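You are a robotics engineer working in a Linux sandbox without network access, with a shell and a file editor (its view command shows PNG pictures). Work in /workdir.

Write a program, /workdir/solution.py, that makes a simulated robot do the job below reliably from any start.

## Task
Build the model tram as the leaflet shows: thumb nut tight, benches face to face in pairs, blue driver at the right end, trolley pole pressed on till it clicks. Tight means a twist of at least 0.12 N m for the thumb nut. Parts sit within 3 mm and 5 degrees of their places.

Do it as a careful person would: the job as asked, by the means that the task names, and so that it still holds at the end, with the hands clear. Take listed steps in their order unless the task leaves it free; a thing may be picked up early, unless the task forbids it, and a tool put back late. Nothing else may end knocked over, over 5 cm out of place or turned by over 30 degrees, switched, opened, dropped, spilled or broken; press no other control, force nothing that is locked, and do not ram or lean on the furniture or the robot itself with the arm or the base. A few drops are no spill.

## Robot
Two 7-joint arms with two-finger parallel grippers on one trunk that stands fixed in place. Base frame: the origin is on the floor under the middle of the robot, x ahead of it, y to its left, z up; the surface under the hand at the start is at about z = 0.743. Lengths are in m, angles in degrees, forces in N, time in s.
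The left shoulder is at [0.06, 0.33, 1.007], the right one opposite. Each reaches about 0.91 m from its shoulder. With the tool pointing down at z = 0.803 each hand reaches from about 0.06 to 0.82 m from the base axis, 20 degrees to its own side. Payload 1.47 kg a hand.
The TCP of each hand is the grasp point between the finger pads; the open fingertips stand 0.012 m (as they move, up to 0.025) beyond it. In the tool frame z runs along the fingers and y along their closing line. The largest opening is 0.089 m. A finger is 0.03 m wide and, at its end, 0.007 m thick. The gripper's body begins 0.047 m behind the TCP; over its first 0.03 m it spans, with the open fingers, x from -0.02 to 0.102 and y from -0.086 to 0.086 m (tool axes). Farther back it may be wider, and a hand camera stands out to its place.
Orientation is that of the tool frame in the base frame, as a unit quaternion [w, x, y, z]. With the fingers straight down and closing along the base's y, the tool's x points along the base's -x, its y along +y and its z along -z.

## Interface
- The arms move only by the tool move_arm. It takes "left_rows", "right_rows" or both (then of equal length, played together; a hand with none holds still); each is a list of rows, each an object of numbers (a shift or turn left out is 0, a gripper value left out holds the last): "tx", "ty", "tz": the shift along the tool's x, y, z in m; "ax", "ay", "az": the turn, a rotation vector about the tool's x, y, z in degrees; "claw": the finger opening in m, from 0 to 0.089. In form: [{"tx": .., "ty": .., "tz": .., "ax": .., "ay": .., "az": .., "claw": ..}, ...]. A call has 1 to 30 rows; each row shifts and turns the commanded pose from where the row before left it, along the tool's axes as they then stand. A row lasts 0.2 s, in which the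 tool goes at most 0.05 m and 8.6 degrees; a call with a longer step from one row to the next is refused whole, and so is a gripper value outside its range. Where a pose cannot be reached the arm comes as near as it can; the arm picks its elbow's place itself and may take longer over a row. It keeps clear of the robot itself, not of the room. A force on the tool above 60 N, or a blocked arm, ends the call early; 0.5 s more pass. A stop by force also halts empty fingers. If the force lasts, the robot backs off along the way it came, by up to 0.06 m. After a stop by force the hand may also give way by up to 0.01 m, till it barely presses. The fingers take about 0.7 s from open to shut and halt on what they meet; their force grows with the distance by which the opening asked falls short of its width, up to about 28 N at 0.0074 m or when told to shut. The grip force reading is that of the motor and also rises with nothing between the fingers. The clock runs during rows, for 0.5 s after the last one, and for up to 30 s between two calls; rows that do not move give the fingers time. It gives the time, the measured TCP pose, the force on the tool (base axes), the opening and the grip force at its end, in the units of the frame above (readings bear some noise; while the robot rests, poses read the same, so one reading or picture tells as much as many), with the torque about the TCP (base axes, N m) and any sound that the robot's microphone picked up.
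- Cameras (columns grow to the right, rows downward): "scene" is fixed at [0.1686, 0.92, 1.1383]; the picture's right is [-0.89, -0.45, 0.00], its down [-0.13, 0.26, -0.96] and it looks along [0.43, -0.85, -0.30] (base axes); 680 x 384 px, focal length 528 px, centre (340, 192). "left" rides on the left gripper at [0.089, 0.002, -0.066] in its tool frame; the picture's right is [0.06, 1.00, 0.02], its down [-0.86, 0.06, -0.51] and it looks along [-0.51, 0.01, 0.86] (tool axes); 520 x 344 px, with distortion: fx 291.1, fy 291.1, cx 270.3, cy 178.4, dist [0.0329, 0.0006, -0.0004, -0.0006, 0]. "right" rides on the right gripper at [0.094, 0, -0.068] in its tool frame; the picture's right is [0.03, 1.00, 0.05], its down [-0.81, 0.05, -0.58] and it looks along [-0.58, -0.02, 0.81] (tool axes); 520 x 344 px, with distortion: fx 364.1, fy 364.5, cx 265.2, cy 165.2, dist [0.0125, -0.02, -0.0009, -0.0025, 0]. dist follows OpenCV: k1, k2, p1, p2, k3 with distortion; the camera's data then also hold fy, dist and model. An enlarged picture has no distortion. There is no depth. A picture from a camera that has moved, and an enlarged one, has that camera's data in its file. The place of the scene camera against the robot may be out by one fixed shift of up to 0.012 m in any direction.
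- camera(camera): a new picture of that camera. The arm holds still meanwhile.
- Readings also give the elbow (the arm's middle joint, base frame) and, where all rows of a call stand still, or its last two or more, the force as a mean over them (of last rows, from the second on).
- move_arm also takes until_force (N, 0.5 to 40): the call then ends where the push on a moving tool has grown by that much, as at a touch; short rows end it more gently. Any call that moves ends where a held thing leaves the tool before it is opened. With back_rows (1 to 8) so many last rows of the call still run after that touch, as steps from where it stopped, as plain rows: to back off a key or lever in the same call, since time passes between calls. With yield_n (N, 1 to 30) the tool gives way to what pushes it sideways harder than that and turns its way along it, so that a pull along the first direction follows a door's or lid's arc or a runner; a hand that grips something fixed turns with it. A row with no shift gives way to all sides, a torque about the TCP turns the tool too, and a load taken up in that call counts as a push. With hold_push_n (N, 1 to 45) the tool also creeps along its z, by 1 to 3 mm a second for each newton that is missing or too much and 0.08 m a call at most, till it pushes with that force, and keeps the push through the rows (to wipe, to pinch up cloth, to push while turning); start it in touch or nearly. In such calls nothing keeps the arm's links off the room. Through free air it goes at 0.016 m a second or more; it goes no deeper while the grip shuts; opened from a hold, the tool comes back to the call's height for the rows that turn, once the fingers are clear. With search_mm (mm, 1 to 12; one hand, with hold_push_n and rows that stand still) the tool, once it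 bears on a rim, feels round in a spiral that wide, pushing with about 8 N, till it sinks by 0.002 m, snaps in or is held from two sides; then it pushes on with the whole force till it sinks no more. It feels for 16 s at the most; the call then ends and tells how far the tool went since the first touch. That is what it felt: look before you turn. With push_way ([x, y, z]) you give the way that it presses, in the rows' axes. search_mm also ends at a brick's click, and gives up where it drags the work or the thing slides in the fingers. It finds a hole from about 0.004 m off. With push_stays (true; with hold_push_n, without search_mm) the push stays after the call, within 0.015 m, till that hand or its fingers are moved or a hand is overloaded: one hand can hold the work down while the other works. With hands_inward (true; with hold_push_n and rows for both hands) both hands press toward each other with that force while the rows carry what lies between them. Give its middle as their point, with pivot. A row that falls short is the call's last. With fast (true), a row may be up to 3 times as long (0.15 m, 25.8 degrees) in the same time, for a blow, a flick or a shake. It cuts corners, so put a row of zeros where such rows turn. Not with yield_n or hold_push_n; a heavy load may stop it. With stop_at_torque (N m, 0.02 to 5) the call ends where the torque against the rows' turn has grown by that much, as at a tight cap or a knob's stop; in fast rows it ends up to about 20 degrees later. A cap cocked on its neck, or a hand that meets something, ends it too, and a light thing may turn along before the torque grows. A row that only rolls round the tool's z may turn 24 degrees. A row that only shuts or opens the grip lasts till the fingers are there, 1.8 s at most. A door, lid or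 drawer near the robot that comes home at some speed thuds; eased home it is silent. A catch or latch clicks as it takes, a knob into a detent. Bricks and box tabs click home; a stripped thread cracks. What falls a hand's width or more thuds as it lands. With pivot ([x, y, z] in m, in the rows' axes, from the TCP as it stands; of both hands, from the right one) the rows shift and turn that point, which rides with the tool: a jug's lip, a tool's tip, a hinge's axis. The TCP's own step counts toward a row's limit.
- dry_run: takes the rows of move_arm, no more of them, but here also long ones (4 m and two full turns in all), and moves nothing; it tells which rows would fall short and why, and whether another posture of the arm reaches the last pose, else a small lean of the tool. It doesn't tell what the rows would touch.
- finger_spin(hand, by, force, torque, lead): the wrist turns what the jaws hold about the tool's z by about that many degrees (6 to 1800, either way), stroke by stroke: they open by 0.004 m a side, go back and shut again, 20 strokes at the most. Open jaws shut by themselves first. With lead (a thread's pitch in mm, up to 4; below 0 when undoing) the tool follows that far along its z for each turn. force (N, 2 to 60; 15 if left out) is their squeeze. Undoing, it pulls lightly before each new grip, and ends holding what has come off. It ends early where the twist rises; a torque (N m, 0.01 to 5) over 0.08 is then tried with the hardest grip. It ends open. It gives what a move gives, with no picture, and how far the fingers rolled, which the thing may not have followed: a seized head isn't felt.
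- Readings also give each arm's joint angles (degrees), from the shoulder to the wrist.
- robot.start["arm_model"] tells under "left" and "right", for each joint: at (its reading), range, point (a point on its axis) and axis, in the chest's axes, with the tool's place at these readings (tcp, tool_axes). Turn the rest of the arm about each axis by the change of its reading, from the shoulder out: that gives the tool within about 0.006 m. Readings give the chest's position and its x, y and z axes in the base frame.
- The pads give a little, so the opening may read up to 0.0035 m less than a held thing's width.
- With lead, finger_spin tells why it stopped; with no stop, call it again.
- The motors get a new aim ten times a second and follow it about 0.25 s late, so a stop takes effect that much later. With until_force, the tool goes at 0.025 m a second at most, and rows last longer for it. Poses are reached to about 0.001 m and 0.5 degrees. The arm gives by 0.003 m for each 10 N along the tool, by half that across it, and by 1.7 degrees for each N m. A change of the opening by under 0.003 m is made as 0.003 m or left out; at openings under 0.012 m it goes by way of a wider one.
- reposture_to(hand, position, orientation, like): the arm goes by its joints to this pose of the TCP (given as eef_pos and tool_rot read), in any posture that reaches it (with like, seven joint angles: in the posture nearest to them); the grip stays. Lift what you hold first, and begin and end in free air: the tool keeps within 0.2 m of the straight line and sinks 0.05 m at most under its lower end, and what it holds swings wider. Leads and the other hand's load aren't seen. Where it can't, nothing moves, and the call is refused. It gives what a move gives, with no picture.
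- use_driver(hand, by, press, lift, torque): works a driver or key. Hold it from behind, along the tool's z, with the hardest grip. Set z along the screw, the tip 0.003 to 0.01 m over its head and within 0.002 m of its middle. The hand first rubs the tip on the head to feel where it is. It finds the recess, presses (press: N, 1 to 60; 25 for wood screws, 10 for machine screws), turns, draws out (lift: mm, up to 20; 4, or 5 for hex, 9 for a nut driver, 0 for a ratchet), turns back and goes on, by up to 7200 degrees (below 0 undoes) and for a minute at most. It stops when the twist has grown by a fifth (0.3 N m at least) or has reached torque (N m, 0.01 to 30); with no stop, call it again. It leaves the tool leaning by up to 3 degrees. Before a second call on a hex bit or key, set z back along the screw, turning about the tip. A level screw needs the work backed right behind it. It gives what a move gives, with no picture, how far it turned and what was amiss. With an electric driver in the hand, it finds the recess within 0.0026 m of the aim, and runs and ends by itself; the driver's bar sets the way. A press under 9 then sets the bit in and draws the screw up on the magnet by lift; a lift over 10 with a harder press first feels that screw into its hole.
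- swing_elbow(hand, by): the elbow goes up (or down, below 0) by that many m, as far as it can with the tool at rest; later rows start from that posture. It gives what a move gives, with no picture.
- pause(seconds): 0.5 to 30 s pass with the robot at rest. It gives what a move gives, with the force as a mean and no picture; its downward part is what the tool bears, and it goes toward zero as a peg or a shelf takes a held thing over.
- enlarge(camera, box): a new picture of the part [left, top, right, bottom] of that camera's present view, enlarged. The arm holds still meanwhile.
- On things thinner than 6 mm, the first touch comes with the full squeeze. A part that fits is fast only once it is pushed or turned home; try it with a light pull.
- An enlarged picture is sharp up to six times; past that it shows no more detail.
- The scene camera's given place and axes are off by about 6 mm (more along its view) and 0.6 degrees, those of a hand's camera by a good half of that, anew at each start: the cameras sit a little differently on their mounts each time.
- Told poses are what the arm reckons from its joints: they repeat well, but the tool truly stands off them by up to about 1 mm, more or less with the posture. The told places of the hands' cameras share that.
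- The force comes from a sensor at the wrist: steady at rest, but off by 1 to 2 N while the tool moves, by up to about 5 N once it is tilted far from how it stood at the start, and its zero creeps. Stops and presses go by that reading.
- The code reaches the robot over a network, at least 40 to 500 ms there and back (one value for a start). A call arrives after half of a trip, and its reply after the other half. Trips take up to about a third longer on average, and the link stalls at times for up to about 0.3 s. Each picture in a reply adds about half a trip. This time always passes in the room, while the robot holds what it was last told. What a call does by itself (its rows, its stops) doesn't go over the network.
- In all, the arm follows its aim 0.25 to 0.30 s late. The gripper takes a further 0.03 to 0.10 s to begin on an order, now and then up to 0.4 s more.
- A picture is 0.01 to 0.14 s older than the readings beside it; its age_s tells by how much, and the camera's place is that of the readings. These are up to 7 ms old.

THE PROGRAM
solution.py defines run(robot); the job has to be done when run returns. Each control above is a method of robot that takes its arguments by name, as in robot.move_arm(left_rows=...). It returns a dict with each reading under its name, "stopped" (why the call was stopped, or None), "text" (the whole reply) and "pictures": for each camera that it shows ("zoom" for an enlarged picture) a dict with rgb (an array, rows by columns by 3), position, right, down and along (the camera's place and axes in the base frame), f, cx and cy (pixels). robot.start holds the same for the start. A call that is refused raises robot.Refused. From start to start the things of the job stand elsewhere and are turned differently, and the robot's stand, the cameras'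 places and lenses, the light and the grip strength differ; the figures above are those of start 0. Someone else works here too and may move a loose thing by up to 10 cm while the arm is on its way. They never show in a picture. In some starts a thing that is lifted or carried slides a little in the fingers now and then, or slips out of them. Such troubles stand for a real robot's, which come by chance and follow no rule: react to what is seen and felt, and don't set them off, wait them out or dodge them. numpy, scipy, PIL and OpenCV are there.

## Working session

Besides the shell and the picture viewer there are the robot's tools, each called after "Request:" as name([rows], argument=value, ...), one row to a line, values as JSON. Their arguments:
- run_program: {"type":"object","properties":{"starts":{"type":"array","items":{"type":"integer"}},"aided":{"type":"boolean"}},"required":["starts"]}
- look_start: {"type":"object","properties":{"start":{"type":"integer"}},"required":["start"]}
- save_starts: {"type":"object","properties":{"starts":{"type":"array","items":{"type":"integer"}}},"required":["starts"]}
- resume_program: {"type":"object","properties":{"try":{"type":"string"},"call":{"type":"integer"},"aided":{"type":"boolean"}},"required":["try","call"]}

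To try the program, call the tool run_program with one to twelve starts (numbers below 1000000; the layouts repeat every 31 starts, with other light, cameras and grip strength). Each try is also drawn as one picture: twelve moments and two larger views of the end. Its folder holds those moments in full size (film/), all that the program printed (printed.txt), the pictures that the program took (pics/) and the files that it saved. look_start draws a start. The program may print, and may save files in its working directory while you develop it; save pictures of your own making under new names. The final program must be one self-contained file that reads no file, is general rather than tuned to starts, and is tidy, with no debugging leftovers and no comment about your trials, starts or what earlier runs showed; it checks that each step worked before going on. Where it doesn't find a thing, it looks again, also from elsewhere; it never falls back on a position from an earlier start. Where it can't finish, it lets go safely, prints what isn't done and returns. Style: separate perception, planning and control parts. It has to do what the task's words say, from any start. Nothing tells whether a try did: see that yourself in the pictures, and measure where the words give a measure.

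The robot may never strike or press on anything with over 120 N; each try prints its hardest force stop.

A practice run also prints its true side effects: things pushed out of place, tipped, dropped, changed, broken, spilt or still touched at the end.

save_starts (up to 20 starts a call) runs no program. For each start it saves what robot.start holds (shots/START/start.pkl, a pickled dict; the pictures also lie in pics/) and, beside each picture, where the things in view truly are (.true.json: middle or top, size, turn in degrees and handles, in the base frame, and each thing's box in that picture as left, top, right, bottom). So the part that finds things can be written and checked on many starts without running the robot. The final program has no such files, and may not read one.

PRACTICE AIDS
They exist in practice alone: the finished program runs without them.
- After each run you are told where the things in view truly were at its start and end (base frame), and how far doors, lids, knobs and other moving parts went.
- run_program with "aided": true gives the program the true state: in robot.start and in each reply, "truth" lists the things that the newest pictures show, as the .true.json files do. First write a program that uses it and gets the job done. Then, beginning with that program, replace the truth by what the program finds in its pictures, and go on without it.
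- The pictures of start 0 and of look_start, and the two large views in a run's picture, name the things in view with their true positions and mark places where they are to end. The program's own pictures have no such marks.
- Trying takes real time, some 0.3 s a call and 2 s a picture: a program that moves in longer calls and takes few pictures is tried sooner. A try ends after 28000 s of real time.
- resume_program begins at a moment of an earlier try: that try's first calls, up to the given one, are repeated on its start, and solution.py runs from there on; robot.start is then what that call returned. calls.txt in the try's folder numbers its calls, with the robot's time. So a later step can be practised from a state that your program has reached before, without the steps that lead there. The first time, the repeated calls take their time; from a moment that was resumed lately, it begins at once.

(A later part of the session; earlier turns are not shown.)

```bash
cd /workdir && cat src/d_detect.py
```

```text
# ======================================================================================
# Perception: recognising the things in a picture
# ======================================================================================

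def grown(mask, pixels):
    return cv2.dilate(mask.astype(np.uint8), np.ones((2 * pixels + 1,) * 2, np.uint8)) > 0


def pixel_grid(low, high, cell):
    return np.stack(np.meshgrid(*[np.arange(a, b + cell, cell) for a, b in zip(low, high)]), -1)


class Sketch:
    """A coarse drawing of the paints that a body would show in a view, and a ring around them."""

    def __init__(self, view, body, others=(), cells=36):
        corners = view.project(body.hull).clip(-2000, 2500)
        self.cell = max(1.0, 2 * body.shape.radius / max(view.pixel_size(body.middle), 0.02) / cells)
        self.grid = pixel_grid(corners.min(0) - 3 * self.cell, corners.max(0) + 3 * self.cell, self.cell)
        _, _, paint, owner = cast([body, *others], view.eye, view.rays(self.grid.reshape(-1, 2)))
        self.paint, owner = paint.reshape(self.grid.shape[:2]), owner.reshape(self.grid.shape[:2])
        self.inside = owner == 0
        self.ring = grown(self.inside, 3) & ~grown(self.inside, 1)


class Evidence:
    """How well each paint would explain each pixel of a view, beside what is known to be there."""

    def __init__(self, view, known):
        self.view = view
        self.match = self._match_paints()
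        self.table = cv2.morphologyEx((self.match[0] > 0.5).astype(np.uint8), cv2.MORPH_OPEN, np.ones((5, 5), np.uint8))
        self.within, self.open = np.zeros_like(self.table), np.ones_like(self.table)
        ground = [np.argwhere(self.table)[:, ::-1]]
        ground += [view.project(body.hull) for body in known if body.kind == 'plinth']
        if sum(map(len, ground)):
            cv2.fillConvexPoly(self.within, cv2.convexHull(np.vstack(ground).clip(-5000, 5000).astype(np.int32)), 1)
        for finger in view.fingers:
            for solid in finger.shape.solids:
                corners = view.project(apply(finger.pose, solid.points)).clip(-5000, 5000)
                cv2.fillConvexPoly(self.open, cv2.convexHull(corners.astype(np.int32)), 0)
        self.open = ~grown(self.open == 0, int(view.f / 50))
        self.explain(known)

    def _match_paints(self):
        rgb = cv2.GaussianBlur(self.view.soft, (0, 0), min(1.5, self.view.f / 1200))
        rgb *= (COLOURS['table'] / self.view.green).astype(np.float32)
        green = np.float32(COLOURS['table'])
        share = rgb @ green / (green @ green)
        off_green = norm(rgb - share[..., None] * green) / (1.2 + 0.045 * norm(rgb))
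        if (off_green < 0.6).mean() > 0.05:
            exposure = np.clip(np.median(share[off_green < 0.6]), 0.5, 2)
            rgb, share = rgb / exposure, share / exposure
        hue, light = tint(rgb), lightness(rgb)
        match = [1 / (1 + off_green ** 6 + (share / 1.9) ** 12 + (0.33 / (share + 0.01)) ** 8)]
        lit_table = match[0] / (1 + (0.55 / (share + 0.01)) ** 10)
        for paint_hue, paint_light in zip(TINTS[1:], LIGHTNESSES[1:]):
            depth = np.clip(hue @ paint_hue / (paint_hue @ paint_hue + 1e-6), 0.5, 1.4)
            miss = norm((hue - depth[..., None] * paint_hue) / (0.17 + np.array([0.12, 0.33]) * norm(paint_hue))) ** 2
            lighter = light - paint_light
            miss += (lighter / np.where(lighter > 0, 0.55, 0.95)) ** 2
            match.append((1 - lit_table) / (1 + (miss / 2) ** 2))
        return np.array(match, np.float32)

    def explain(self, known):
        """Works out which pixels the table and the known bodies leave unexplained."""
        view, self.known = self.view, known
        grid = pixel_grid((0, 0), view.size, 3)
        _, _, paint, owner = cast(self.known, view.eye, view.rays(grid.reshape(-1, 2)))
        rows, columns = ((np.arange(n) + 1) // 3 for n in view.size[::-1])
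        paint, owner = (a.reshape(grid.shape[:2])[rows][:, columns] for a in (paint, owner))
        slack = int(np.clip(view.f / 250, 2, 8))
        self.explained = np.max([self.match[p] * grown(paint == p, slack) for p in np.unique(paint)], 0)
        self.covered = grown(owner >= 0, slack)
        self.explained[self.covered] = np.maximum(np.minimum(1, 2.5 * self.explained), self.match[0])[self.covered]
        printed = [number for number, body in enumerate(self.known) if body.kind == 'leaflet']
        self.explained[grown(np.isin(owner, printed), 3 * slack)] = 1
        self.strange = (1 - self.explained) * self.open
        seeming = 0.4 * (1 - self.match[0]) + 0.6 * self.match
        self.gain = (seeming * self.strange + (1.4 * self.match - 1) * self.explained * ~self.covered) * self.open

    def blobs(self):
        """The pixels of each unexplained patch on the table, the largest first."""
        mask = self.within & (self.strange > 0.5)
        mask = cv2.morphologyEx(mask.astype(np.uint8), cv2.MORPH_CLOSE, np.ones((3, 3), np.uint8))
        labels = cv2.connectedComponents(mask)[1]
        stout = labels[~grown(mask == 0, int(np.clip(self.view.f / 200, 2, 12)))]
        return sorted((np.argwhere(labels == k)[:, ::-1] for k in np.unique(stout)), key=len, reverse=True)

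    def mask(self, blob):
        mask = np.zeros_like(self.strange)
        mask[blob[:, 1], blob[:, 0]] = 1
        return mask

    def wholeness(self, blob):
        """The share of a blob's border that is not cut off by a finger or by the edge of picture or table."""
        mask = np.pad(self.mask(blob), 3)
        return np.pad(self.within & self.open, 3)[grown(mask, 3) & ~grown(mask, 2)].mean()

    def is_worth_a_look(self, blob, spot):
        """Whether a blob is whole, of a part's size at least, and still unexplained."""
        area = self.strange[blob[:, 1], blob[:, 0]].sum()
        return area > 0.4 * len(blob) and area * self.view.pixel_size(spot) ** 2 > 60 and self.wholeness(blob) > 0.8

    def denies(self, body):
        """Whether a body should show, but does not."""
        score, shown = self.rate(body)
        return shown > 0.9 and score < (-0.7 if body.kind == 'stray' else 0.3)

    def levels(self, blob, table_level):
        """The heights of the level surfaces that lie behind a blob."""
        rays = self.view.rays(blob[::1 + len(blob) // 300])
        depth, normal, _, owner = cast(self.known, self.view.eye, rays)
        heights = np.where(owner < 0, table_level, self.view.eye[2] + depth * rays[:, 2])[normal[:, 2] > 0.99]
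        values, counts = np.unique(heights.round(1), return_counts=True)
        return [values[k] for k in np.argsort(-counts)[:3] if counts[k] > 0.1 * len(heights)] or [table_level]

    def _cells(self, image, grid, cell):
        image = cv2.blur(image, (int(cell) | 1,) * 2)
        return self.view.sample(grid, image) * self.view.shows(grid)

    def slide(self, body, blob, cache):
        """The body slid along its level to where it best explains a blob, and its score there."""
        view, sketch = self.view, Sketch(self.view, body)
        key = round(sketch.cell, 1)
        if key not in cache:
            grid = pixel_grid(blob.min(0) - 44 * sketch.cell, blob.max(0) + 44 * sketch.cell, sketch.cell)
            cache[key] = grid, *(self._cells(image, grid, sketch.cell) for image in (self.mask(blob), self.strange)), {}
        grid, own, strange, gains = cache[key]

        def summed(image, mask):
            return cv2.matchTemplate(image, mask.astype(np.float32), cv2.TM_CCORR)

        area = max(sketch.inside.sum(), 1)
        score = -0.4 * summed(strange, sketch.ring) / max(sketch.ring.sum(), 1)
        for paint in np.unique(sketch.paint[sketch.inside]):
            if paint not in gains:
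                gains[paint] = self._cells(self.gain[paint], grid, sketch.cell)
            score += summed(gains[paint], sketch.inside & (sketch.paint == paint)) / area
        covered = summed(own, sketch.inside)
        score = np.where(covered < 0.1 * area, -1, score + 0.4 * covered / max(own.sum(), 1))
        row, column = np.unravel_index(score.argmax(), score.shape)
        middle = view.on_level(view.project(body.middle) + grid[row, column] - sketch.grid[0, 0], body.middle[2])
        return score.max(), body.at(shift(*(middle - body.middle)) @ body.pose)

    def beside(self, body):
        return [other for other in self.known if not body.is_same(other)]

    def rate(self, body):
        """How well a body's paints match what shows of it, and which share of it shows."""
        sketch = Sketch(self.view, body, self.beside(body), 64)
        pixels = np.clip(np.rint(sketch.grid).astype(int), 0, self.view.size - 1)
        at = pixels[..., 1], pixels[..., 0]
        shown = self.view.shows(sketch.grid) & self.open[at]
        inside, ring = sketch.inside & shown, sketch.ring & shown
        if not inside.any():
            return 0.0, 0.0
        match = self.match[(sketch.paint, *at)]
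        agree = 0.4 + 0.6 * match - 1.4 * self.match[0][at] * (1 - match)
        score = agree[inside].mean() - 0.4 * self.strange[at][ring].sum() / max(ring.sum(), 1)
        return score, inside.sum() / Sketch(self.view, body, (), 64).inside.sum()


def coverage(view, body, blob):
    """The share of a blob that lies within a body's outline."""
    mask = np.zeros(view.size[::-1], np.uint8)
    cv2.fillConvexPoly(mask, cv2.convexHull(view.project(body.hull).clip(-5000, 5000).astype(np.int32)), 1)
    return mask[blob[:, 1], blob[:, 0]].mean()


class Sighting:
    """A guess at a body, fitted to a view and judged by its edges and its paints."""

    def __init__(self, evidence, body, freedom=None, reach=None):
        view = evidence.view
        if freedom is None:
            freedom = RESTING if body.pose[2, 2] > 0.999 else LYING
        self.fit = Fit(body, [view], evidence.beside(body), freedom, reach or max(3.0, 0.08 * body.shape.radius))
        self.body = self.fit.body
        self.paints, self.shown = evidence.rate(self.body)
        self.score = (self.paints + self.fit.quality) / 2
        self.is_sound = self.shown > 0.5 and self.score > (0.5 if body.kind in FIXTURES else 0.62)


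def guesses(evidence, blob, kinds, levels, toppled):
    """Resting bodies that may explain a blob, with their scores, the best first."""
    view, cache, found = evidence.view, {}, []
    for kind in kinds:
        for up in ups(kind, kind == toppled):
            full = 30 if kind in ROUND and abs(up[2]) == 1 else 180 if kind not in ONE_WAY and abs(up[2]) == 1 else 360
            for level in levels:
                height = Body(kind, resting(kind, up, 0, Z * level)).middle[2]
                spot = np.r_[view.on_level(blob.mean(0), height)[:2], level]
                sketch = Sketch(view, Body(kind, resting(kind, up, 45, spot)))
                if sketch.inside.sum() * sketch.cell ** 2 > 5 * len(blob):
                    continue

                def tried(yaw, spot):
                    return *evidence.slide(Body(kind, resting(kind, up, yaw, spot)), blob, cache), yaw

                coarse = [tried(yaw, spot) for yaw in range(0, full, 20)]
                peaks = [c for k, c in enumerate(coarse) if c[0] >= max(coarse[k - 1][0], coarse[(k + 1) % len(coarse)][0])]
                for best in sorted(peaks, key=lambda c: -c[0])[:2]:
                    for step in (8, 3) if best[0] > 0.1 else ():
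                        there = np.r_[best[1].middle[:2], level]
                        best = max((tried(best[2] + k * step, there) for k in (-1, 0, 1)), key=lambda c: c[0])
                    found.append(best[:2])
    return sorted(found, key=lambda guess: -guess[0])


def identify(evidence, blob, kinds, table_level, toppled):
    """Sightings of the thing that best explains a blob, and of what stands in it."""
    def merit(sighting):
        return sighting.score + 0.25 * min(0.8, coverage(evidence.view, sighting.body, blob))

    levels = evidence.levels(blob, table_level)
    sightings = [Sighting(evidence, body) for _, body in guesses(evidence, blob, kinds, levels, toppled)[:6]]
    best = max((sighting for sighting in sightings if sighting.is_sound), key=merit, default=None)
    if best and best.body.kind in ('tray', 'peg'):
        sizes = [Shape([solid.moved(np.diag([scale, scale, 1, 1])) for solid in best.body.shape.solids])
                 for scale in (0.88, 0.94, 1, 1.06, 1.12)]
        best = max((Sighting(evidence, Body(best.body.kind, best.body.pose, shape), reach=7) for shape in sizes), key=merit)
    if not best or merit(best) < 0.8:
        return []
    found = [best]
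    for slot in RACK_SLOTS if best.body.kind == 'rack' else ():
        inmates = [Sighting(evidence, Body('side', best.body.pose @ slot @ turn(Z * way)), SEATED, 2) for way in (0, 180)]
        found.append(max(inmates, key=lambda sighting: sighting.score))
    return [sighting for sighting in found if sighting.is_sound]


def recognise(evidence, kinds, table_level, toppled):
    """Sightings of the things that a view leaves unexplained; each then counts as known in it."""
    view, found, barren = evidence.view, [], set()
    while len(found) < 8 and len(barren) < 5:
        blobs = [blob for blob in evidence.blobs() if tuple(blob[0]) not in barren
                 and (evidence.wholeness(blob) > 0.9 or view.shows(blob, view.size / 3).any())]
        if not blobs:
            break
        sightings = identify(evidence, blobs[0], kinds, table_level, toppled)
        if not sightings or any(sightings[0].body.is_same(body) for body in evidence.known):
            barren.add(tuple(blobs[0][0]))
            continue
        found += sightings
        evidence.explain(evidence.known + [sighting.body for sighting in sightings])
    return found


def find_again(evidence, body):
    """The best sighting of a large body that may have been pushed away and turned."""
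    tries = [(2, body)]
    for blob in evidence.blobs()[:2]:
        cache = {}
        tries += [evidence.slide(body.at(body.pose @ turn(Z * yaw)), blob, cache) for yaw in range(-60, 61, 4)]
    return max((Sighting(evidence, moved) for _, moved in sorted(tries, key=lambda t: -t[0])[:5]), key=lambda s: s.score)


def stray(view, blob, level):
    """A body that stands for a blob which is none of the known things."""
    centre, size, yaw = cv2.minAreaRect(view.on_level(blob, level)[:, :2].astype(np.float32))
    shape = Shape([block(size[0] + 1, size[1] + 1, (0, min(60, 5 + 1.5 * min(size))), 'wood')])
    return Body('stray', shift(*centre, level) @ turn(Z * yaw), shape)


def mark_strength(view, body, others):
    """How much the marked strip of a body differs from the plain one; None where they do not show."""
    colours = []
    for xs, y, zs in MARKS[body.kind]:
        points = apply(body.pose, [(x, y, z) for x in xs for z in zs])
        pixels = view.project(points)
        depth = cast([body, *others, *view.fingers], view.eye, unit(points - view.eye))[0]
        seen = view.shows(pixels, 2) & (depth > norm(points - view.eye) - 2.5)
        if seen.sum() < 15:
            return None
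        colours.append(view.sample(pixels[None, seen])[0].mean(0))
    return norm(tint(colours[0]) - tint(colours[1]))


def straight_edge(points):
    """The frame of the longest line of points across the robot's front, and where they lie along it."""
    def lined_up(yaw):
        local = apply(turn(Z * -yaw), points)
        depth = np.sort(local[:, 0])
        start = depth[np.argmax(np.searchsorted(depth, depth + 14) - np.arange(len(depth)))]
        return local[np.abs(local[:, 0] - start - 7) <= 7]

    yaw = max(np.arange(-50, 50, 0.5), key=lambda yaw: len(lined_up(yaw)))
    return turn(Z * yaw) @ shift(np.median(lined_up(yaw)[:, 0])), lined_up(yaw)[:, 1]


class Table:
    """The table's height and outline, and the leaflet on it, as far as wide views have shown them."""

    def __init__(self, level):
        self.level, self.shots, self.leaflet = level, [], None
        self.frame, self.low, self.high = shift(250), np.array([0, -500]), np.array([600, 500])

    def add(self, evidence):
        table = cv2.morphologyEx(evidence.table, cv2.MORPH_OPEN, np.ones((13, 13), np.uint8)) > 0
        rim = table & grown(~table & evidence.open, 1)
        paper = ~grown(evidence.match[PAINT['white']] < 0.6, 1)
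        self.shots.append((evidence.view, [np.argwhere(mask)[:, ::-1] for mask in (
            table & grown(~np.pad(table, 1), 1)[1:-1, 1:-1], rim, rim & grown(paper, 5))]))

    def _points(self, which):
        points = np.vstack([view.on_level(pixels[which], self.level) for view, pixels in self.shots])
        return np.unique(np.rint(points[norm(points[:, :2]) < 1500] / 5), axis=0) * 5

    def outline(self):
        rim, pale = self._points(1), self._points(2)
        self.frame = straight_edge(rim[rim[:, 0] < 600])[0]
        local = apply(inv(self.frame), self._points(0))
        self.low, self.high = np.r_[0, local[:, 1].min()], local[:, :2].max(0)
        pale = pale[(self.edge_gap(pale) > 40) & (apply(inv(self.frame), pale)[:, 0] > 380)]
        self.leaflet = None
        if len(pale) > 30:
            frame, along = straight_edge(pale)
            along = max(np.split(np.sort(along), np.flatnonzero(np.diff(np.sort(along)) > 60) + 1), key=len)
            unseen = max(0, 425 - np.ptp(along))
            self.leaflet = Body('leaflet', shift(z=self.level) @ frame,
                                leaflet_shape((along[0] - unseen, along[-1] + unseen)))

    def wall_gap(self, points):
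        """How far points are from the lines of the side and back edges, where walls may stand."""
        local = apply(inv(self.frame), points)
        return np.minimum((self.high - local[..., :2]).min(-1), local[..., 1] - self.low[1])

    def edge_gap(self, points):
        return np.minimum(self.wall_gap(points), apply(inv(self.frame), points)[..., 0])
```

```bash
cd /workdir && cat src/e_reach.py src/f_plan.py
```

```text
# ======================================================================================
# Planning: what an arm reaches, and ways that keep the hand off things
# ======================================================================================

SIDES = {'left': 1, 'right': -1}
WIDEST = 88.5
DOWN = np.diag([1.0, -1.0, -1.0, 1.0])


def shoulder(side):
    return np.array([60.0, 330.0 * SIDES[side], 1007.0])


class Posture:
    """How an arm with its elbow up stands for each of an array of tool poses."""
    UPPER, FORE, FORE_KINK, OFFSET, HAND = 297.7, 351.2, np.radians(12.75), 76.0, 247.0

    def __init__(self, poses, side):
        along = poses[..., :3, 2]
        flange = poses[..., :3, 3] - self.HAND * along - shoulder(side)
        outward = unit(np.cross(along, np.cross(Z, flange)))
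        for _ in range(6):
            wrist = flange - self.OFFSET * outward
            length = np.clip(norm(wrist), 100, self.UPPER + self.FORE - 0.01)[..., None]
            dip = np.arccos((length ** 2 + self.FORE ** 2 - self.UPPER ** 2) / (2 * length * self.FORE))
            way, hinge = unit(wrist), unit(np.cross(Z, wrist))
            self.forearm = way * np.cos(dip + self.FORE_KINK) + np.cross(hinge, way) * np.sin(dip + self.FORE_KINK)
            axis = np.cross(self.forearm, along)
            sense = np.where(dot(axis, hinge) < -0.1, -1.0, 1.0)
            outward = unit(outward + 1.5 * unit(np.cross(along, axis * sense)))
        self.wrist, self.stretch = wrist + shoulder(side), norm(wrist)
        self.bend = (sense * np.degrees(np.arccos(np.clip(dot(self.forearm, along), -1, 1))))[..., 0]
        self.roll = np.degrees(np.arctan2(dot(poses[..., :3, 1], outward), dot(poses[..., :3, 0], outward)))[..., 0]

    @property
    def strain(self):
        """Zero in comfort, growing toward the arm's limits, and infinite past them."""
        def past(value, easy, limit):
            return np.maximum(0, (value - easy) / (limit - easy))

        shares = np.array([past(self.stretch, 615, 647), past(self.stretch, 260, 170),
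                           past(np.abs(self.roll), 125, 165), past(self.bend, 125, 160)])
        return np.where(shares.max(0) < 1, 3 * (shares ** 2).sum(0) + 3 * np.minimum(1, past(self.bend, 22, 5)), np.inf)


def tip_length(opening):
    """How far the fingertips stand beyond the TCP."""
    return np.sqrt(54.7 ** 2 - (opening / 2 - 9.4) ** 2) - 29.7


def fingers_at(tool, opening):
    return [Body('finger', tool @ turn((0, 0, angle)) @ shift(0, opening / 2, tip_length(opening)))
            for angle in (0, 180)]


def lean_and_yaw(pose, side, roll=None):
    """A tool's lean off the vertical, and its yaw counted on from the middle of the wrist's range."""
    lean = swing(-Z, pose[:3, 2])
    posture = Posture(pose, side)
    near = heading(posture.wrist - shoulder(side)) + (posture.roll if roll is None else roll)
    return np.r_[lean[:2], near + wrap(heading((turn(-lean) @ pose)[:3, 0]) - near)]


def sweep(start, goal, side, roll=None):
    """Poses on the straight line between two, turning the way that the wrist allows."""
    first, last = np.r_[start[:3, 3], lean_and_yaw(start, side, roll)], np.r_[goal[:3, 3], lean_and_yaw(goal, side)]
    count = int(max(norm((last - first)[:3]) / 40, norm((last - first)[3:]) / 8)) + 2
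    return np.array([shift(*p[:3]) @ turn((*p[3:5], 0)) @ turn(Z * p[5]) @ DOWN
                     for p in np.linspace(first, last, count)])


class Hand:
    """The room that a gripper takes at an opening: as a shape, and as points on fingers, body and wrist."""
    BODY = [block((-22, 30), 106, (-80, -47), 'white'), block(74, 106, (-150, -80), 'white'),
            block((-57, -31), 32, (-122, -80), 'finger'), block((73, 113), 40, (-102, -62), 'finger'),
            Solid([(x, y, z) for x, z in ((37, -120), (37, -140), (85, -90), (85, -105)) for y in (-9, 9)], 'finger')]
    WRIST = rod(96, (-295, -150), 'white', sides=8)

    def __init__(self, opening):
        pieces = [[solid.moved(finger.pose) for finger in fingers_at(np.eye(4), opening)]
                  for solid in SHAPES['finger'].solids]
        self.shape = Shape([*sum(pieces, []), *self.BODY, self.WRIST])
        self.fingers = np.vstack([solid.skin(4) for solid in sum(pieces[:3], [])])
        self.body = np.vstack([solid.skin(14) for solid in pieces[3] + self.BODY])
        self.wrist = self.WRIST.skin(30)


@functools.cache
def hand_at(opening):
    return Hand(min(opening, WIDEST))


class Terrain:
    """The heights of the things on the table, each spread sideways by a few margins."""
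    CELL, CORNER, CELLS = 2.0, np.array([0.0, -1000.0]), np.array([700, 1000])
    TALLEST_LOOSE = 60.0

    def __init__(self, table, bodies):
        self.table = table
        self.top = np.full(self.CELLS[::-1], table.level, np.float32)
        pieces = [apply(body.pose, solid.points) for body in bodies for solid in body.shape.solids if solid.paint]
        for points in sorted(pieces, key=lambda points: points[:, 2].max()):
            cv2.fillConvexPoly(self.top, cv2.convexHull(self.cells(points)), float(points[:, 2].max()))
        self.spread = {margin: cv2.dilate(self.top, np.ones((margin + 1,) * 2, np.uint8)) for margin in (2, 8, 22)}

    def cells(self, points):
        return np.clip(np.rint((points[..., :2] - self.CORNER) / self.CELL), 0, self.CELLS - 1).astype(np.int32)

    def above(self, points, margin):
        cells = self.cells(points)
        return (points[..., 2] - self.spread[margin][cells[..., 1], cells[..., 0]]).min(-1)

    def free_radius(self, points):
        empty = cv2.distanceTransform((self.top < self.table.level + 1).astype(np.uint8), cv2.DIST_L2, 5)
        cells = self.cells(points)
        return np.minimum(self.CELL * empty[cells[..., 1], cells[..., 0]], self.table.edge_gap(points) - 25)

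    def headroom(self, poses, opening, side, margins=(2, 8)):
        """How far tool poses could sink before hand or forearm meet something; far below zero at a wall."""
        hand, posture = hand_at(round(opening)), Posture(poses, side)
        ring = np.array([(0, 0, -55), *[apply(turn(Z * angle), (55, 0, -35)) for angle in range(0, 360, 45)]])
        arm = np.concatenate([apply_each(poses, hand.wrist),
                              *[(posture.wrist - back * posture.forearm)[..., None, :] + ring for back in (0, 90, 180)]], -2)
        body = apply_each(poses, hand.body)
        room = np.min([self.above(apply_each(poses, hand.fingers), margins[0]),
                       self.above(body, margins[1]) - 5, self.above(arm, 22) - 10], 0)
        return np.where(np.minimum(self.table.wall_gap(body).min(-1), self.table.wall_gap(arm).min(-1) - 25) > -10,
                        room, -1000)

    def route(self, arm, start, goal, opening, load=None):
        """Poses from a start to a goal that rise just enough to pass over things; None if there is no way."""
        poses = sweep(start, goal, arm.side, arm.roll if start is arm.aim else None)
        room = self.headroom(poses, opening, arm.side, (22, 22))
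        lowest = apply_each(poses @ load.pose, load.shape.skin) if load else apply_each(poses, hand_at(round(opening)).fingers)
        if load:
            room = np.minimum(room, self.above(lowest, 22))
        if len(poses) > 2:
            room = np.minimum(room, lowest[..., 2].min(-1) - self.table.level - self.TALLEST_LOOSE)
        if room.min() < -250:
            return None
        needed = maximum_filter1d(poses[:, 2, 3] - room + 14, 3)
        arch = np.minimum(np.maximum.accumulate(needed), np.maximum.accumulate(needed[::-1])[::-1])
        poses[:, 2, 3] = np.maximum(poses[:, 2, 3], arch)
        posture = Posture(poses, arm.side)
        poses[:, :2, 3] -= unit((posture.wrist - shoulder(arm.side))[:, :2]) * np.maximum(0, posture.stretch - 644)[:, None]
        return [poses[0], *poses, poses[-1], goal]


# ======================================================================================
# Planning: grips, places to set things down, handovers and viewpoints
# ======================================================================================

SPREAD = 14.0
BACKED_OFF = shift(z=-45)


class World:
    """What is believed of the table: the loose things on it, and the parts built in, by seat name."""

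    def __init__(self, table):
        self.table, self.loose, self.model, self.reserved = table, [], {}, []

    def bodies(self, but=None):
        return [body for body in [*self.loose, *self.model.values(), self.table.leaflet] if body and body is not but]

    def known(self, but=None):
        return [body for body in self.bodies(but) if body.kind != 'stray']

    def terrain(self, but=None):
        return Terrain(self.table, self.bodies(but))

    def of_kind(self, kind):
        return [body for body in self.loose if body.kind == kind]

    def left_to_build(self, kind):
        return COUNTS[kind] - sum(body.kind == kind for body in self.model.values())

    def note(self, new):
        """Takes in a body that was seen, in place of any stray that stood for it."""
        self.loose = [body for body in self.loose if not new.is_same(body) and
                      (body.kind != 'stray' or norm((body.middle - new.middle)[:2]) > body.shape.radius)] + [new]

    def place_of(self, seat):
        return self.model[seat.base].pose @ seat.pose

    def whole_model(self):
        """The plinth with all that is built on it, as one body."""
        plinth = self.model['plinth']
        return Body('plinth', plinth.pose, Shape([solid.moved(inv(plinth.pose) @ body.pose)
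                                                  for body in self.model.values() for solid in body.shape.solids]))

    def move_model(self, part, pose):
        """Moves the whole model so that one of its parts gets a pose."""
        change = pose @ inv(part.pose)
        for body in self.model.values():
            body.pose = change @ body.pose


@dataclass
class Grips:
    """Tool poses in a part's frame, with the width held and a cost for each."""
    poses: np.ndarray
    widths: np.ndarray
    costs: np.ndarray


@dataclass
class Plan:
    """An arm takes a body with a grip and brings it to a goal: its seat, a free spot, or the other hand."""
    cost: float
    side: str
    body: Body
    grip: np.ndarray
    width: float
    goal: np.ndarray
    to_seat: bool = False
    onward: 'Plan' = None


@functools.cache
def moving_grips(kind):
    """Grips from all around a part's pinches in which only the pads touch it."""
    shape, found = SHAPES[kind], []
    for point, axis, width in PINCHES[kind]:
        frame = shift(*point)
        along = unit(np.cross(axis, np.cross(axis, Z if abs(axis[2]) < 0.8 else Y)))
        frame[:3, :3] = np.c_[np.cross(axis, along), axis, along]
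        hands = [hand_at(width + extra).shape for extra in (1, SPREAD)]
        asides = (0, -8, 8, -12.5, 12.5) if width < 10 else (0, -8, 8)
        for lean, flip, depth, aside in itertools.product(range(0, 360, 15), (0, 180), (3, 6, 10), asides):
            grip = frame @ turn(Y * lean) @ turn(Z * flip) @ shift(aside, 0, depth - tip_length(width))
            points = apply(inv(grip), shape.skin)
            points = points[points[:, 2] < 26]
            if all(hand.distance(points).min() > 0.1 for hand in hands):
                lever = norm((point - shape.middle)[:2])
                found.append((grip, width, 6 / depth + abs(aside) / 8 + lever / 30 + (6 if width == 6 else 0)))
    return Grips(*map(np.array, zip(*found)))


def seating_grips(kind, place, seat):
    """The grips with which a part can be built in, and the pose in which it then ends."""
    tip, width = SEATING_GRIPS[kind]
    found = []
    for flip, likeness in itertools.product((0, 180), likenesses(kind)):
        grip = shift(*tip) @ turn(Z * flip) @ DOWN @ shift(z=-tip_length(width))
        looks_outward = (seat.pose @ grip)[0, 0] * seat.pose[0, 3] < -40
        found.append((likeness @ grip, width, 1.5 * looks_outward, place @ inv(likeness)))
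    *grips, goals = map(np.array, zip(*found))
    return Grips(*grips), goals


def entry_costs(kind, place, tools, side):
    """An arm's strain in each way of entry, given the tool's poses with the part seated."""
    return np.array([Posture(place @ slanted(entry) @ inv(place) @ tools, side).strain + 0.05 * rank
                     for rank, entry in enumerate(ENTRIES.get(kind, [()]))])


def best_entry(arm, place):
    kind = arm.load.kind
    return ENTRIES.get(kind, [()])[entry_costs(kind, place, place @ inv(arm.load.pose), arm.side).argmin()]


def effort(tools, side):
    """The cost of an arm's tool poses near the table: strain and lean, and infinite out of reach."""
    lean = np.degrees(np.arccos(np.clip(-tools[..., 2, 2], -1, 1)))
    return np.where((lean < 68) & (np.abs(tools[..., 2, 1]) < 0.5), Posture(tools, side).strain + lean / 15, np.inf)


def in_order(costs, limit):
    """The indices of the lowest finite costs, the lowest first."""
    order = np.argsort(costs, axis=None)[:limit]
    return zip(*np.unravel_index(order[np.isfinite(costs.ravel()[order])], costs.shape))


class Planner:
    """Finds ways to bring one loose body to its seat, or to other places on the table."""

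    def __init__(self, world, body, ignored=None, kept_free=()):
        others = [other for other in world.bodies(body) if other is not ignored]
        self.world, self.kind, self.terrain = world, body.kind, Terrain(world.table, others)
        self.ground = Terrain(world.table, [*others, *world.reserved, *kept_free])

    def _fits(self, tool, width, side):
        approach = np.array([tool, tool @ shift(z=-20), tool @ BACKED_OFF])
        return self.terrain.headroom(tool, width, side) > 0.4 \
            and self.terrain.headroom(approach, width + SPREAD, side).min() > 0.4

    def _picks(self, body, grips, side):
        """The cost of taking a body where it lies with each grip."""
        costs = grips.costs + effort(body.pose @ grips.poses, side)
        for (k,) in in_order(costs, None):
            if not self._fits(body.pose @ grips.poses[k], grips.widths[k], side):
                costs[k] = np.inf
        return costs

    def _seatings(self, seat, side):
        """The seating grips, with what it costs an arm to build the part in with each."""
        place = self.world.place_of(seat)
        grips, goals = seating_grips(self.kind, place, seat)
        hovers = shift(z=seat.depth + 25) @ goals @ grips.poses
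        room = self.terrain.headroom(hovers, grips.widths[0], side)
        strain = np.maximum(Posture(hovers, side).strain, entry_costs(self.kind, place, goals @ grips.poses, side).min(0))
        grips.costs = np.where(room > -20, grips.costs + strain, np.inf)
        return grips, goals

    def direct(self, body, seat):
        plans = []
        for side in SIDES:
            grips, goals = self._seatings(seat, side)
            costs = self._picks(body, grips, side)
            plans += [Plan(costs[k], side, body, grips.poses[k], grips.widths[k], goals[k], True)
                      for (k,) in in_order(costs, 3)]
        return sorted(plans, key=lambda plan: plan.cost)

    def spots(self, body, up_directions, spacing=40):
        """Resting poses on free parts of the table, with a cost for distance and lack of room."""
        grid = np.array(list(itertools.product(range(320, 800, spacing), range(-600, 640, spacing),
                                               [self.world.table.level])))
        room = self.ground.free_radius(grid) - body.shape.radius * (0.6 if body.shape.radius > 60 else 1)
        grid, room = grid[room > 14], room[room > 14]
        turned = np.array([resting(self.kind, up, yaw, np.zeros(3)) for up in up_directions for yaw in range(0, 360, 30)])
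        poses = (np.array([shift(*spot) for spot in grid]).reshape(-1, 1, 4, 4) @ turned).reshape(-1, 4, 4)
        costs = np.repeat(norm(grid - body.middle) / 200 + 40 / room, len(turned))
        points = apply_each(poses, body.shape.skin[::3])
        free = (self.ground.above(points * (1, 1, 0) + Z * self.world.table.level, 22) > -1) \
            & (self.world.table.edge_gap(points).min(-1) > 30)
        return poses[free], costs[free]

    def moves(self, body, goals, goal_costs, limit=6):
        """Plans that set a body down at one of some poses."""
        grips, plans = moving_grips(self.kind), []
        for side in SIDES:
            picks = self._picks(body, grips, side)
            usable = np.array([k for (k,) in in_order(picks, 240)], int)
            costs = np.where(norm(goals[:, :3, 3] - shoulder(side)) < 830, goal_costs, np.inf)
            near = np.array([k for (k,) in in_order(costs, 900)], int)
            near = np.r_[near[:100], near[100::5]]
            if not len(usable) or not len(near):
                continue
            tools = goals[near, None] @ grips.poses[usable]
            total = costs[near, None] + picks[usable] + effort(tools, side)
            for column, k in enumerate(usable):
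                lowest = apply_each(tools[:, column], hand_at(round(grips.widths[k])).shape.hull)[..., 2].min(-1)
                total[lowest < self.world.table.level + 0.4, column] = np.inf
            taken = set()
            for row, column in in_order(total, 1500):
                k = usable[column]
                if len(taken) < 2 * limit and not {('goal', row), ('grip', k)} & taken \
                        and self._fits(tools[row, column], grips.widths[k], side):
                    taken |= {('goal', row), ('grip', k)}
                    plans.append(Plan(total[row, column], side, body, grips.poses[k], grips.widths[k], goals[near[row]]))
        return sorted(plans, key=lambda plan: plan.cost)

    def set_downs(self, arm):
        """Free places where an arm can stand what it holds, the best first."""
        goals, costs = self.spots(arm.carried, ups(self.kind))
        tools = goals @ inv(arm.load.pose)
        return (goals[k] for (k,) in in_order(costs + effort(tools, arm.side), 600)
                if self._fits(shift(z=8) @ tools[k], arm.width, arm.side))

    def stagings(self, body, seat):
        """Plans that set a body down where it can be taken with a seating grip."""
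        goals, costs = self.spots(body, ups(self.kind, False))
        onward = np.full(len(goals), np.inf)
        for side in SIDES:
            grips, _ = self._seatings(seat, side)
            onward = np.minimum(onward, (grips.costs + effort(goals[:, None] @ grips.poses, side)).min(1, initial=np.inf))
        return self.moves(body, goals, costs + 1.5 * onward + 4)

    def handovers(self, body, seat):
        """Plans in which one hand lifts a body and the other takes it over with a seating grip."""
        grips, plans = moving_grips(self.kind), []
        for giver, taker in itertools.permutations(SIDES):
            picks, (seatings, goals) = self._picks(body, grips, giver), self._seatings(seat, taker)
            pairs = picks[:, None] + seatings.costs
            for k, n in in_order(pairs, None):
                giving, taking = hand_at(round(grips.widths[k]) + 8), hand_at(seatings.widths[n] + SPREAD)
                between = inv(seatings.poses[n]) @ grips.poses[k]
                room = min(taking.shape.distance(apply(between, giving.fingers[::3])).min(),
                           taking.shape.distance(apply(between, giving.body)).min() - 3)
                pairs[k, n] += 12 / room if room > 2.5 else np.inf
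            for k, n in in_order(pairs, 4):
                for cost, meeting in self._meetings(giver, grips.poses[k], taker, seatings.poses[n]):
                    onward = Plan(0, taker, body, seatings.poses[n], seatings.widths[n], goals[n], True)
                    plans.append(Plan(pairs[k, n] + cost, giver, body, grips.poses[k], grips.widths[k], meeting,
                                      onward=onward))
        return sorted(plans, key=lambda plan: plan.cost)

    def _meetings(self, giver, giving, taker, taking):
        """Poses of a part, low over free table, that both hands reach with their grips."""
        level, inward = self.world.table.level, -SIDES[taker]
        grid = np.array(list(itertools.product(range(400, 720, 40), range(-240, 280, 40), (level + 90, level + 170))))
        costs = 60 / np.clip(self.ground.free_radius(grid), 10, 80) + np.abs(grid[:, 1]) / 200 + (grid[:, 2] - level) / 60
        best = np.argsort(costs)[:40]
        turned = np.array([turn(Z * yaw) @ turn(X * inward * lean) @ turn(Z * roll) @ DOWN for yaw, lean, roll in
                           itertools.product(range(-60, 61, 20), range(25, 75, 15), range(0, 360, 20))])
        takes = np.array([shift(*spot) for spot in grid[best]])[:, None] @ turned
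        gives = takes @ inv(taking) @ giving
        total = costs[best, None] + Posture(takes, taker).strain + Posture(gives, giver).strain \
            + 3 * norm(takes[..., :3, 2] - unit(inward * Y - Z)) + 3 * norm(gives[..., :3, 2] + unit(inward * Y + Z))
        clear = ((total[k], takes[k] @ inv(taking)) for k in in_order(total, 400)
                 if min(self.terrain.headroom(takes[k], 40, taker), self.terrain.headroom(gives[k], 40, giver)) > 30)
        return itertools.islice(clear, 0, 30, 15)

    def plans(self, body, seat):
        """Plans that bring a body to its seat or nearer to it, the best first."""
        direct = self.direct(body, seat)
        yield from direct
        yield from self.stagings(body, seat) if self.kind != 'pole' else ()
        yield from self.handovers(body, seat) if self.kind in ('pole', 'side') else ()
        goals, costs = self.spots(body, ups(self.kind), 70)
        middle = norm(goals[:, :2, 3] - (520, 0)) / 100
        yield from self.moves(body, goals, costs + middle + (0 if self.kind == 'pole' else 6 * (1 - goals[:, 2, 2])))


def in_the_way(body, places):
    """Whether a body lies too near each of some places of the plinth."""
    margin = {'floor': 18, 'truck': 22, 'wheelset': 22, 'tray': 10, 'peg': 10, 'stray': 10, 'leaflet': 70}.get(body.kind, 32)
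    local = (apply(body.pose, body.shape.skin[::2])[:, :2] - places[:, None, :2, 3]) @ places[:, :2, :2]
    return (np.abs(local) < SHAPES['plinth'].high[:2] + margin).all(-1).any(-1)


def work_places(world, plinth):
    """Places for the plinth, its present one first, with costs for poor reach, for clearing and for the move."""
    table = world.table
    moves = np.array(list(itertools.product(range(420, 700, 20), range(-200, 220, 20), range(-90, 91, 15))))
    places = np.array([plinth.pose, *[shift(x, y, table.level) @ turn(Z * (heading(plinth.pose[:, 0]) + yaw))
                                      for x, y, yaw in moves]])
    costs = np.r_[0, 3 + norm(moves[:, :2] - plinth.middle[:2]) / 150 + np.abs(moves[:, 2]) / 90]
    tools = np.array([shift(x, 0, 175) @ turn(Z * flip) @ DOWN for x in (-95, 0, 95) for flip in (0, 180)])
    strains = np.array([Posture(places[:, None] @ tools, side).strain for side in SIDES])
    costs += np.minimum(strains, 4).mean((0, 2)) * 4
    costs += np.where(np.isfinite(strains.reshape(2, -1, 3, 2).min((0, 3))).all(1), 0, 100)
    edge = table.edge_gap(apply_each(places, plinth.shape.hull)).min(-1)
    costs += np.where(edge > 20, 60 / np.clip(edge, 20, 100), 100)
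    for body in world.bodies(plinth):
        movable = body.kind not in (*FIXTURES, 'side')
        costs[1:] += in_the_way(body, places[1:]) * ((2.5 if body.shape.radius > 30 else 1.5) if movable else 1000)
    return places, np.where(costs < 500, costs, np.inf)


def viewpoint(mount, target, distance, attitude, above_middle=0.15):
    """The tool pose of a given attitude whose camera sees a target from a distance, clear of the fingers."""
    camera = attitude @ mount
    return shift(*(target - distance * unit(camera[:3, :3] @ (0, -above_middle, 1)) - camera[:3, 3])) @ attitude


def attitude(yaw, tilt, ahead=0):
    """A tool that points down with its camera toward yaw; tilt steepens the view, ahead leans it along x."""
    return turn(Y * -ahead) @ turn(Z * yaw) @ turn(Y * -tilt) @ DOWN


def viewpoints(terrain, arm, target, distance, yaw, tilt):
    """Reachable viewpoints for a target with room below them, the nearest to the wished one first."""
    changes = np.array(list(itertools.product(range(-180, 180, 15), (-15, 0, 15, 30), (0, 15, 30), (0, 60))))
    tools = np.array([viewpoint(arm.mount, target, distance + farther, attitude(yaw + around, tilt + steeper, ahead))
                      for around, steeper, ahead, farther in changes])
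    costs = Posture(tools, arm.side).strain + norm(changes / (15, 15, 20, 60))
    return (tools[k] for (k,) in in_order(costs, None) if terrain.headroom(tools[k], arm.opening, arm.side, (22, 22)) > 14)


def lookouts(world, arm, seat):
    """Tool poses that hold a part clear above the model, where the camera sees past it to its seat."""
    part = arm.load.at(world.place_of(seat))
    rise = max(body.hull[:, 2].max() for body in world.model.values()) + 12 - part.hull[:, 2].min()
    aside = 58 if seat.kind in ('truck', 'floor', 'roof') else 0
    tools = np.array([part.pose @ shift(0, end * aside, rise) @ inv(arm.load.pose) for end in ENDS])
    return (tools[k] for (k,) in in_order(Posture(tools, arm.side).strain + norm(tools[:, :2, 3]) / 1000, None))
```

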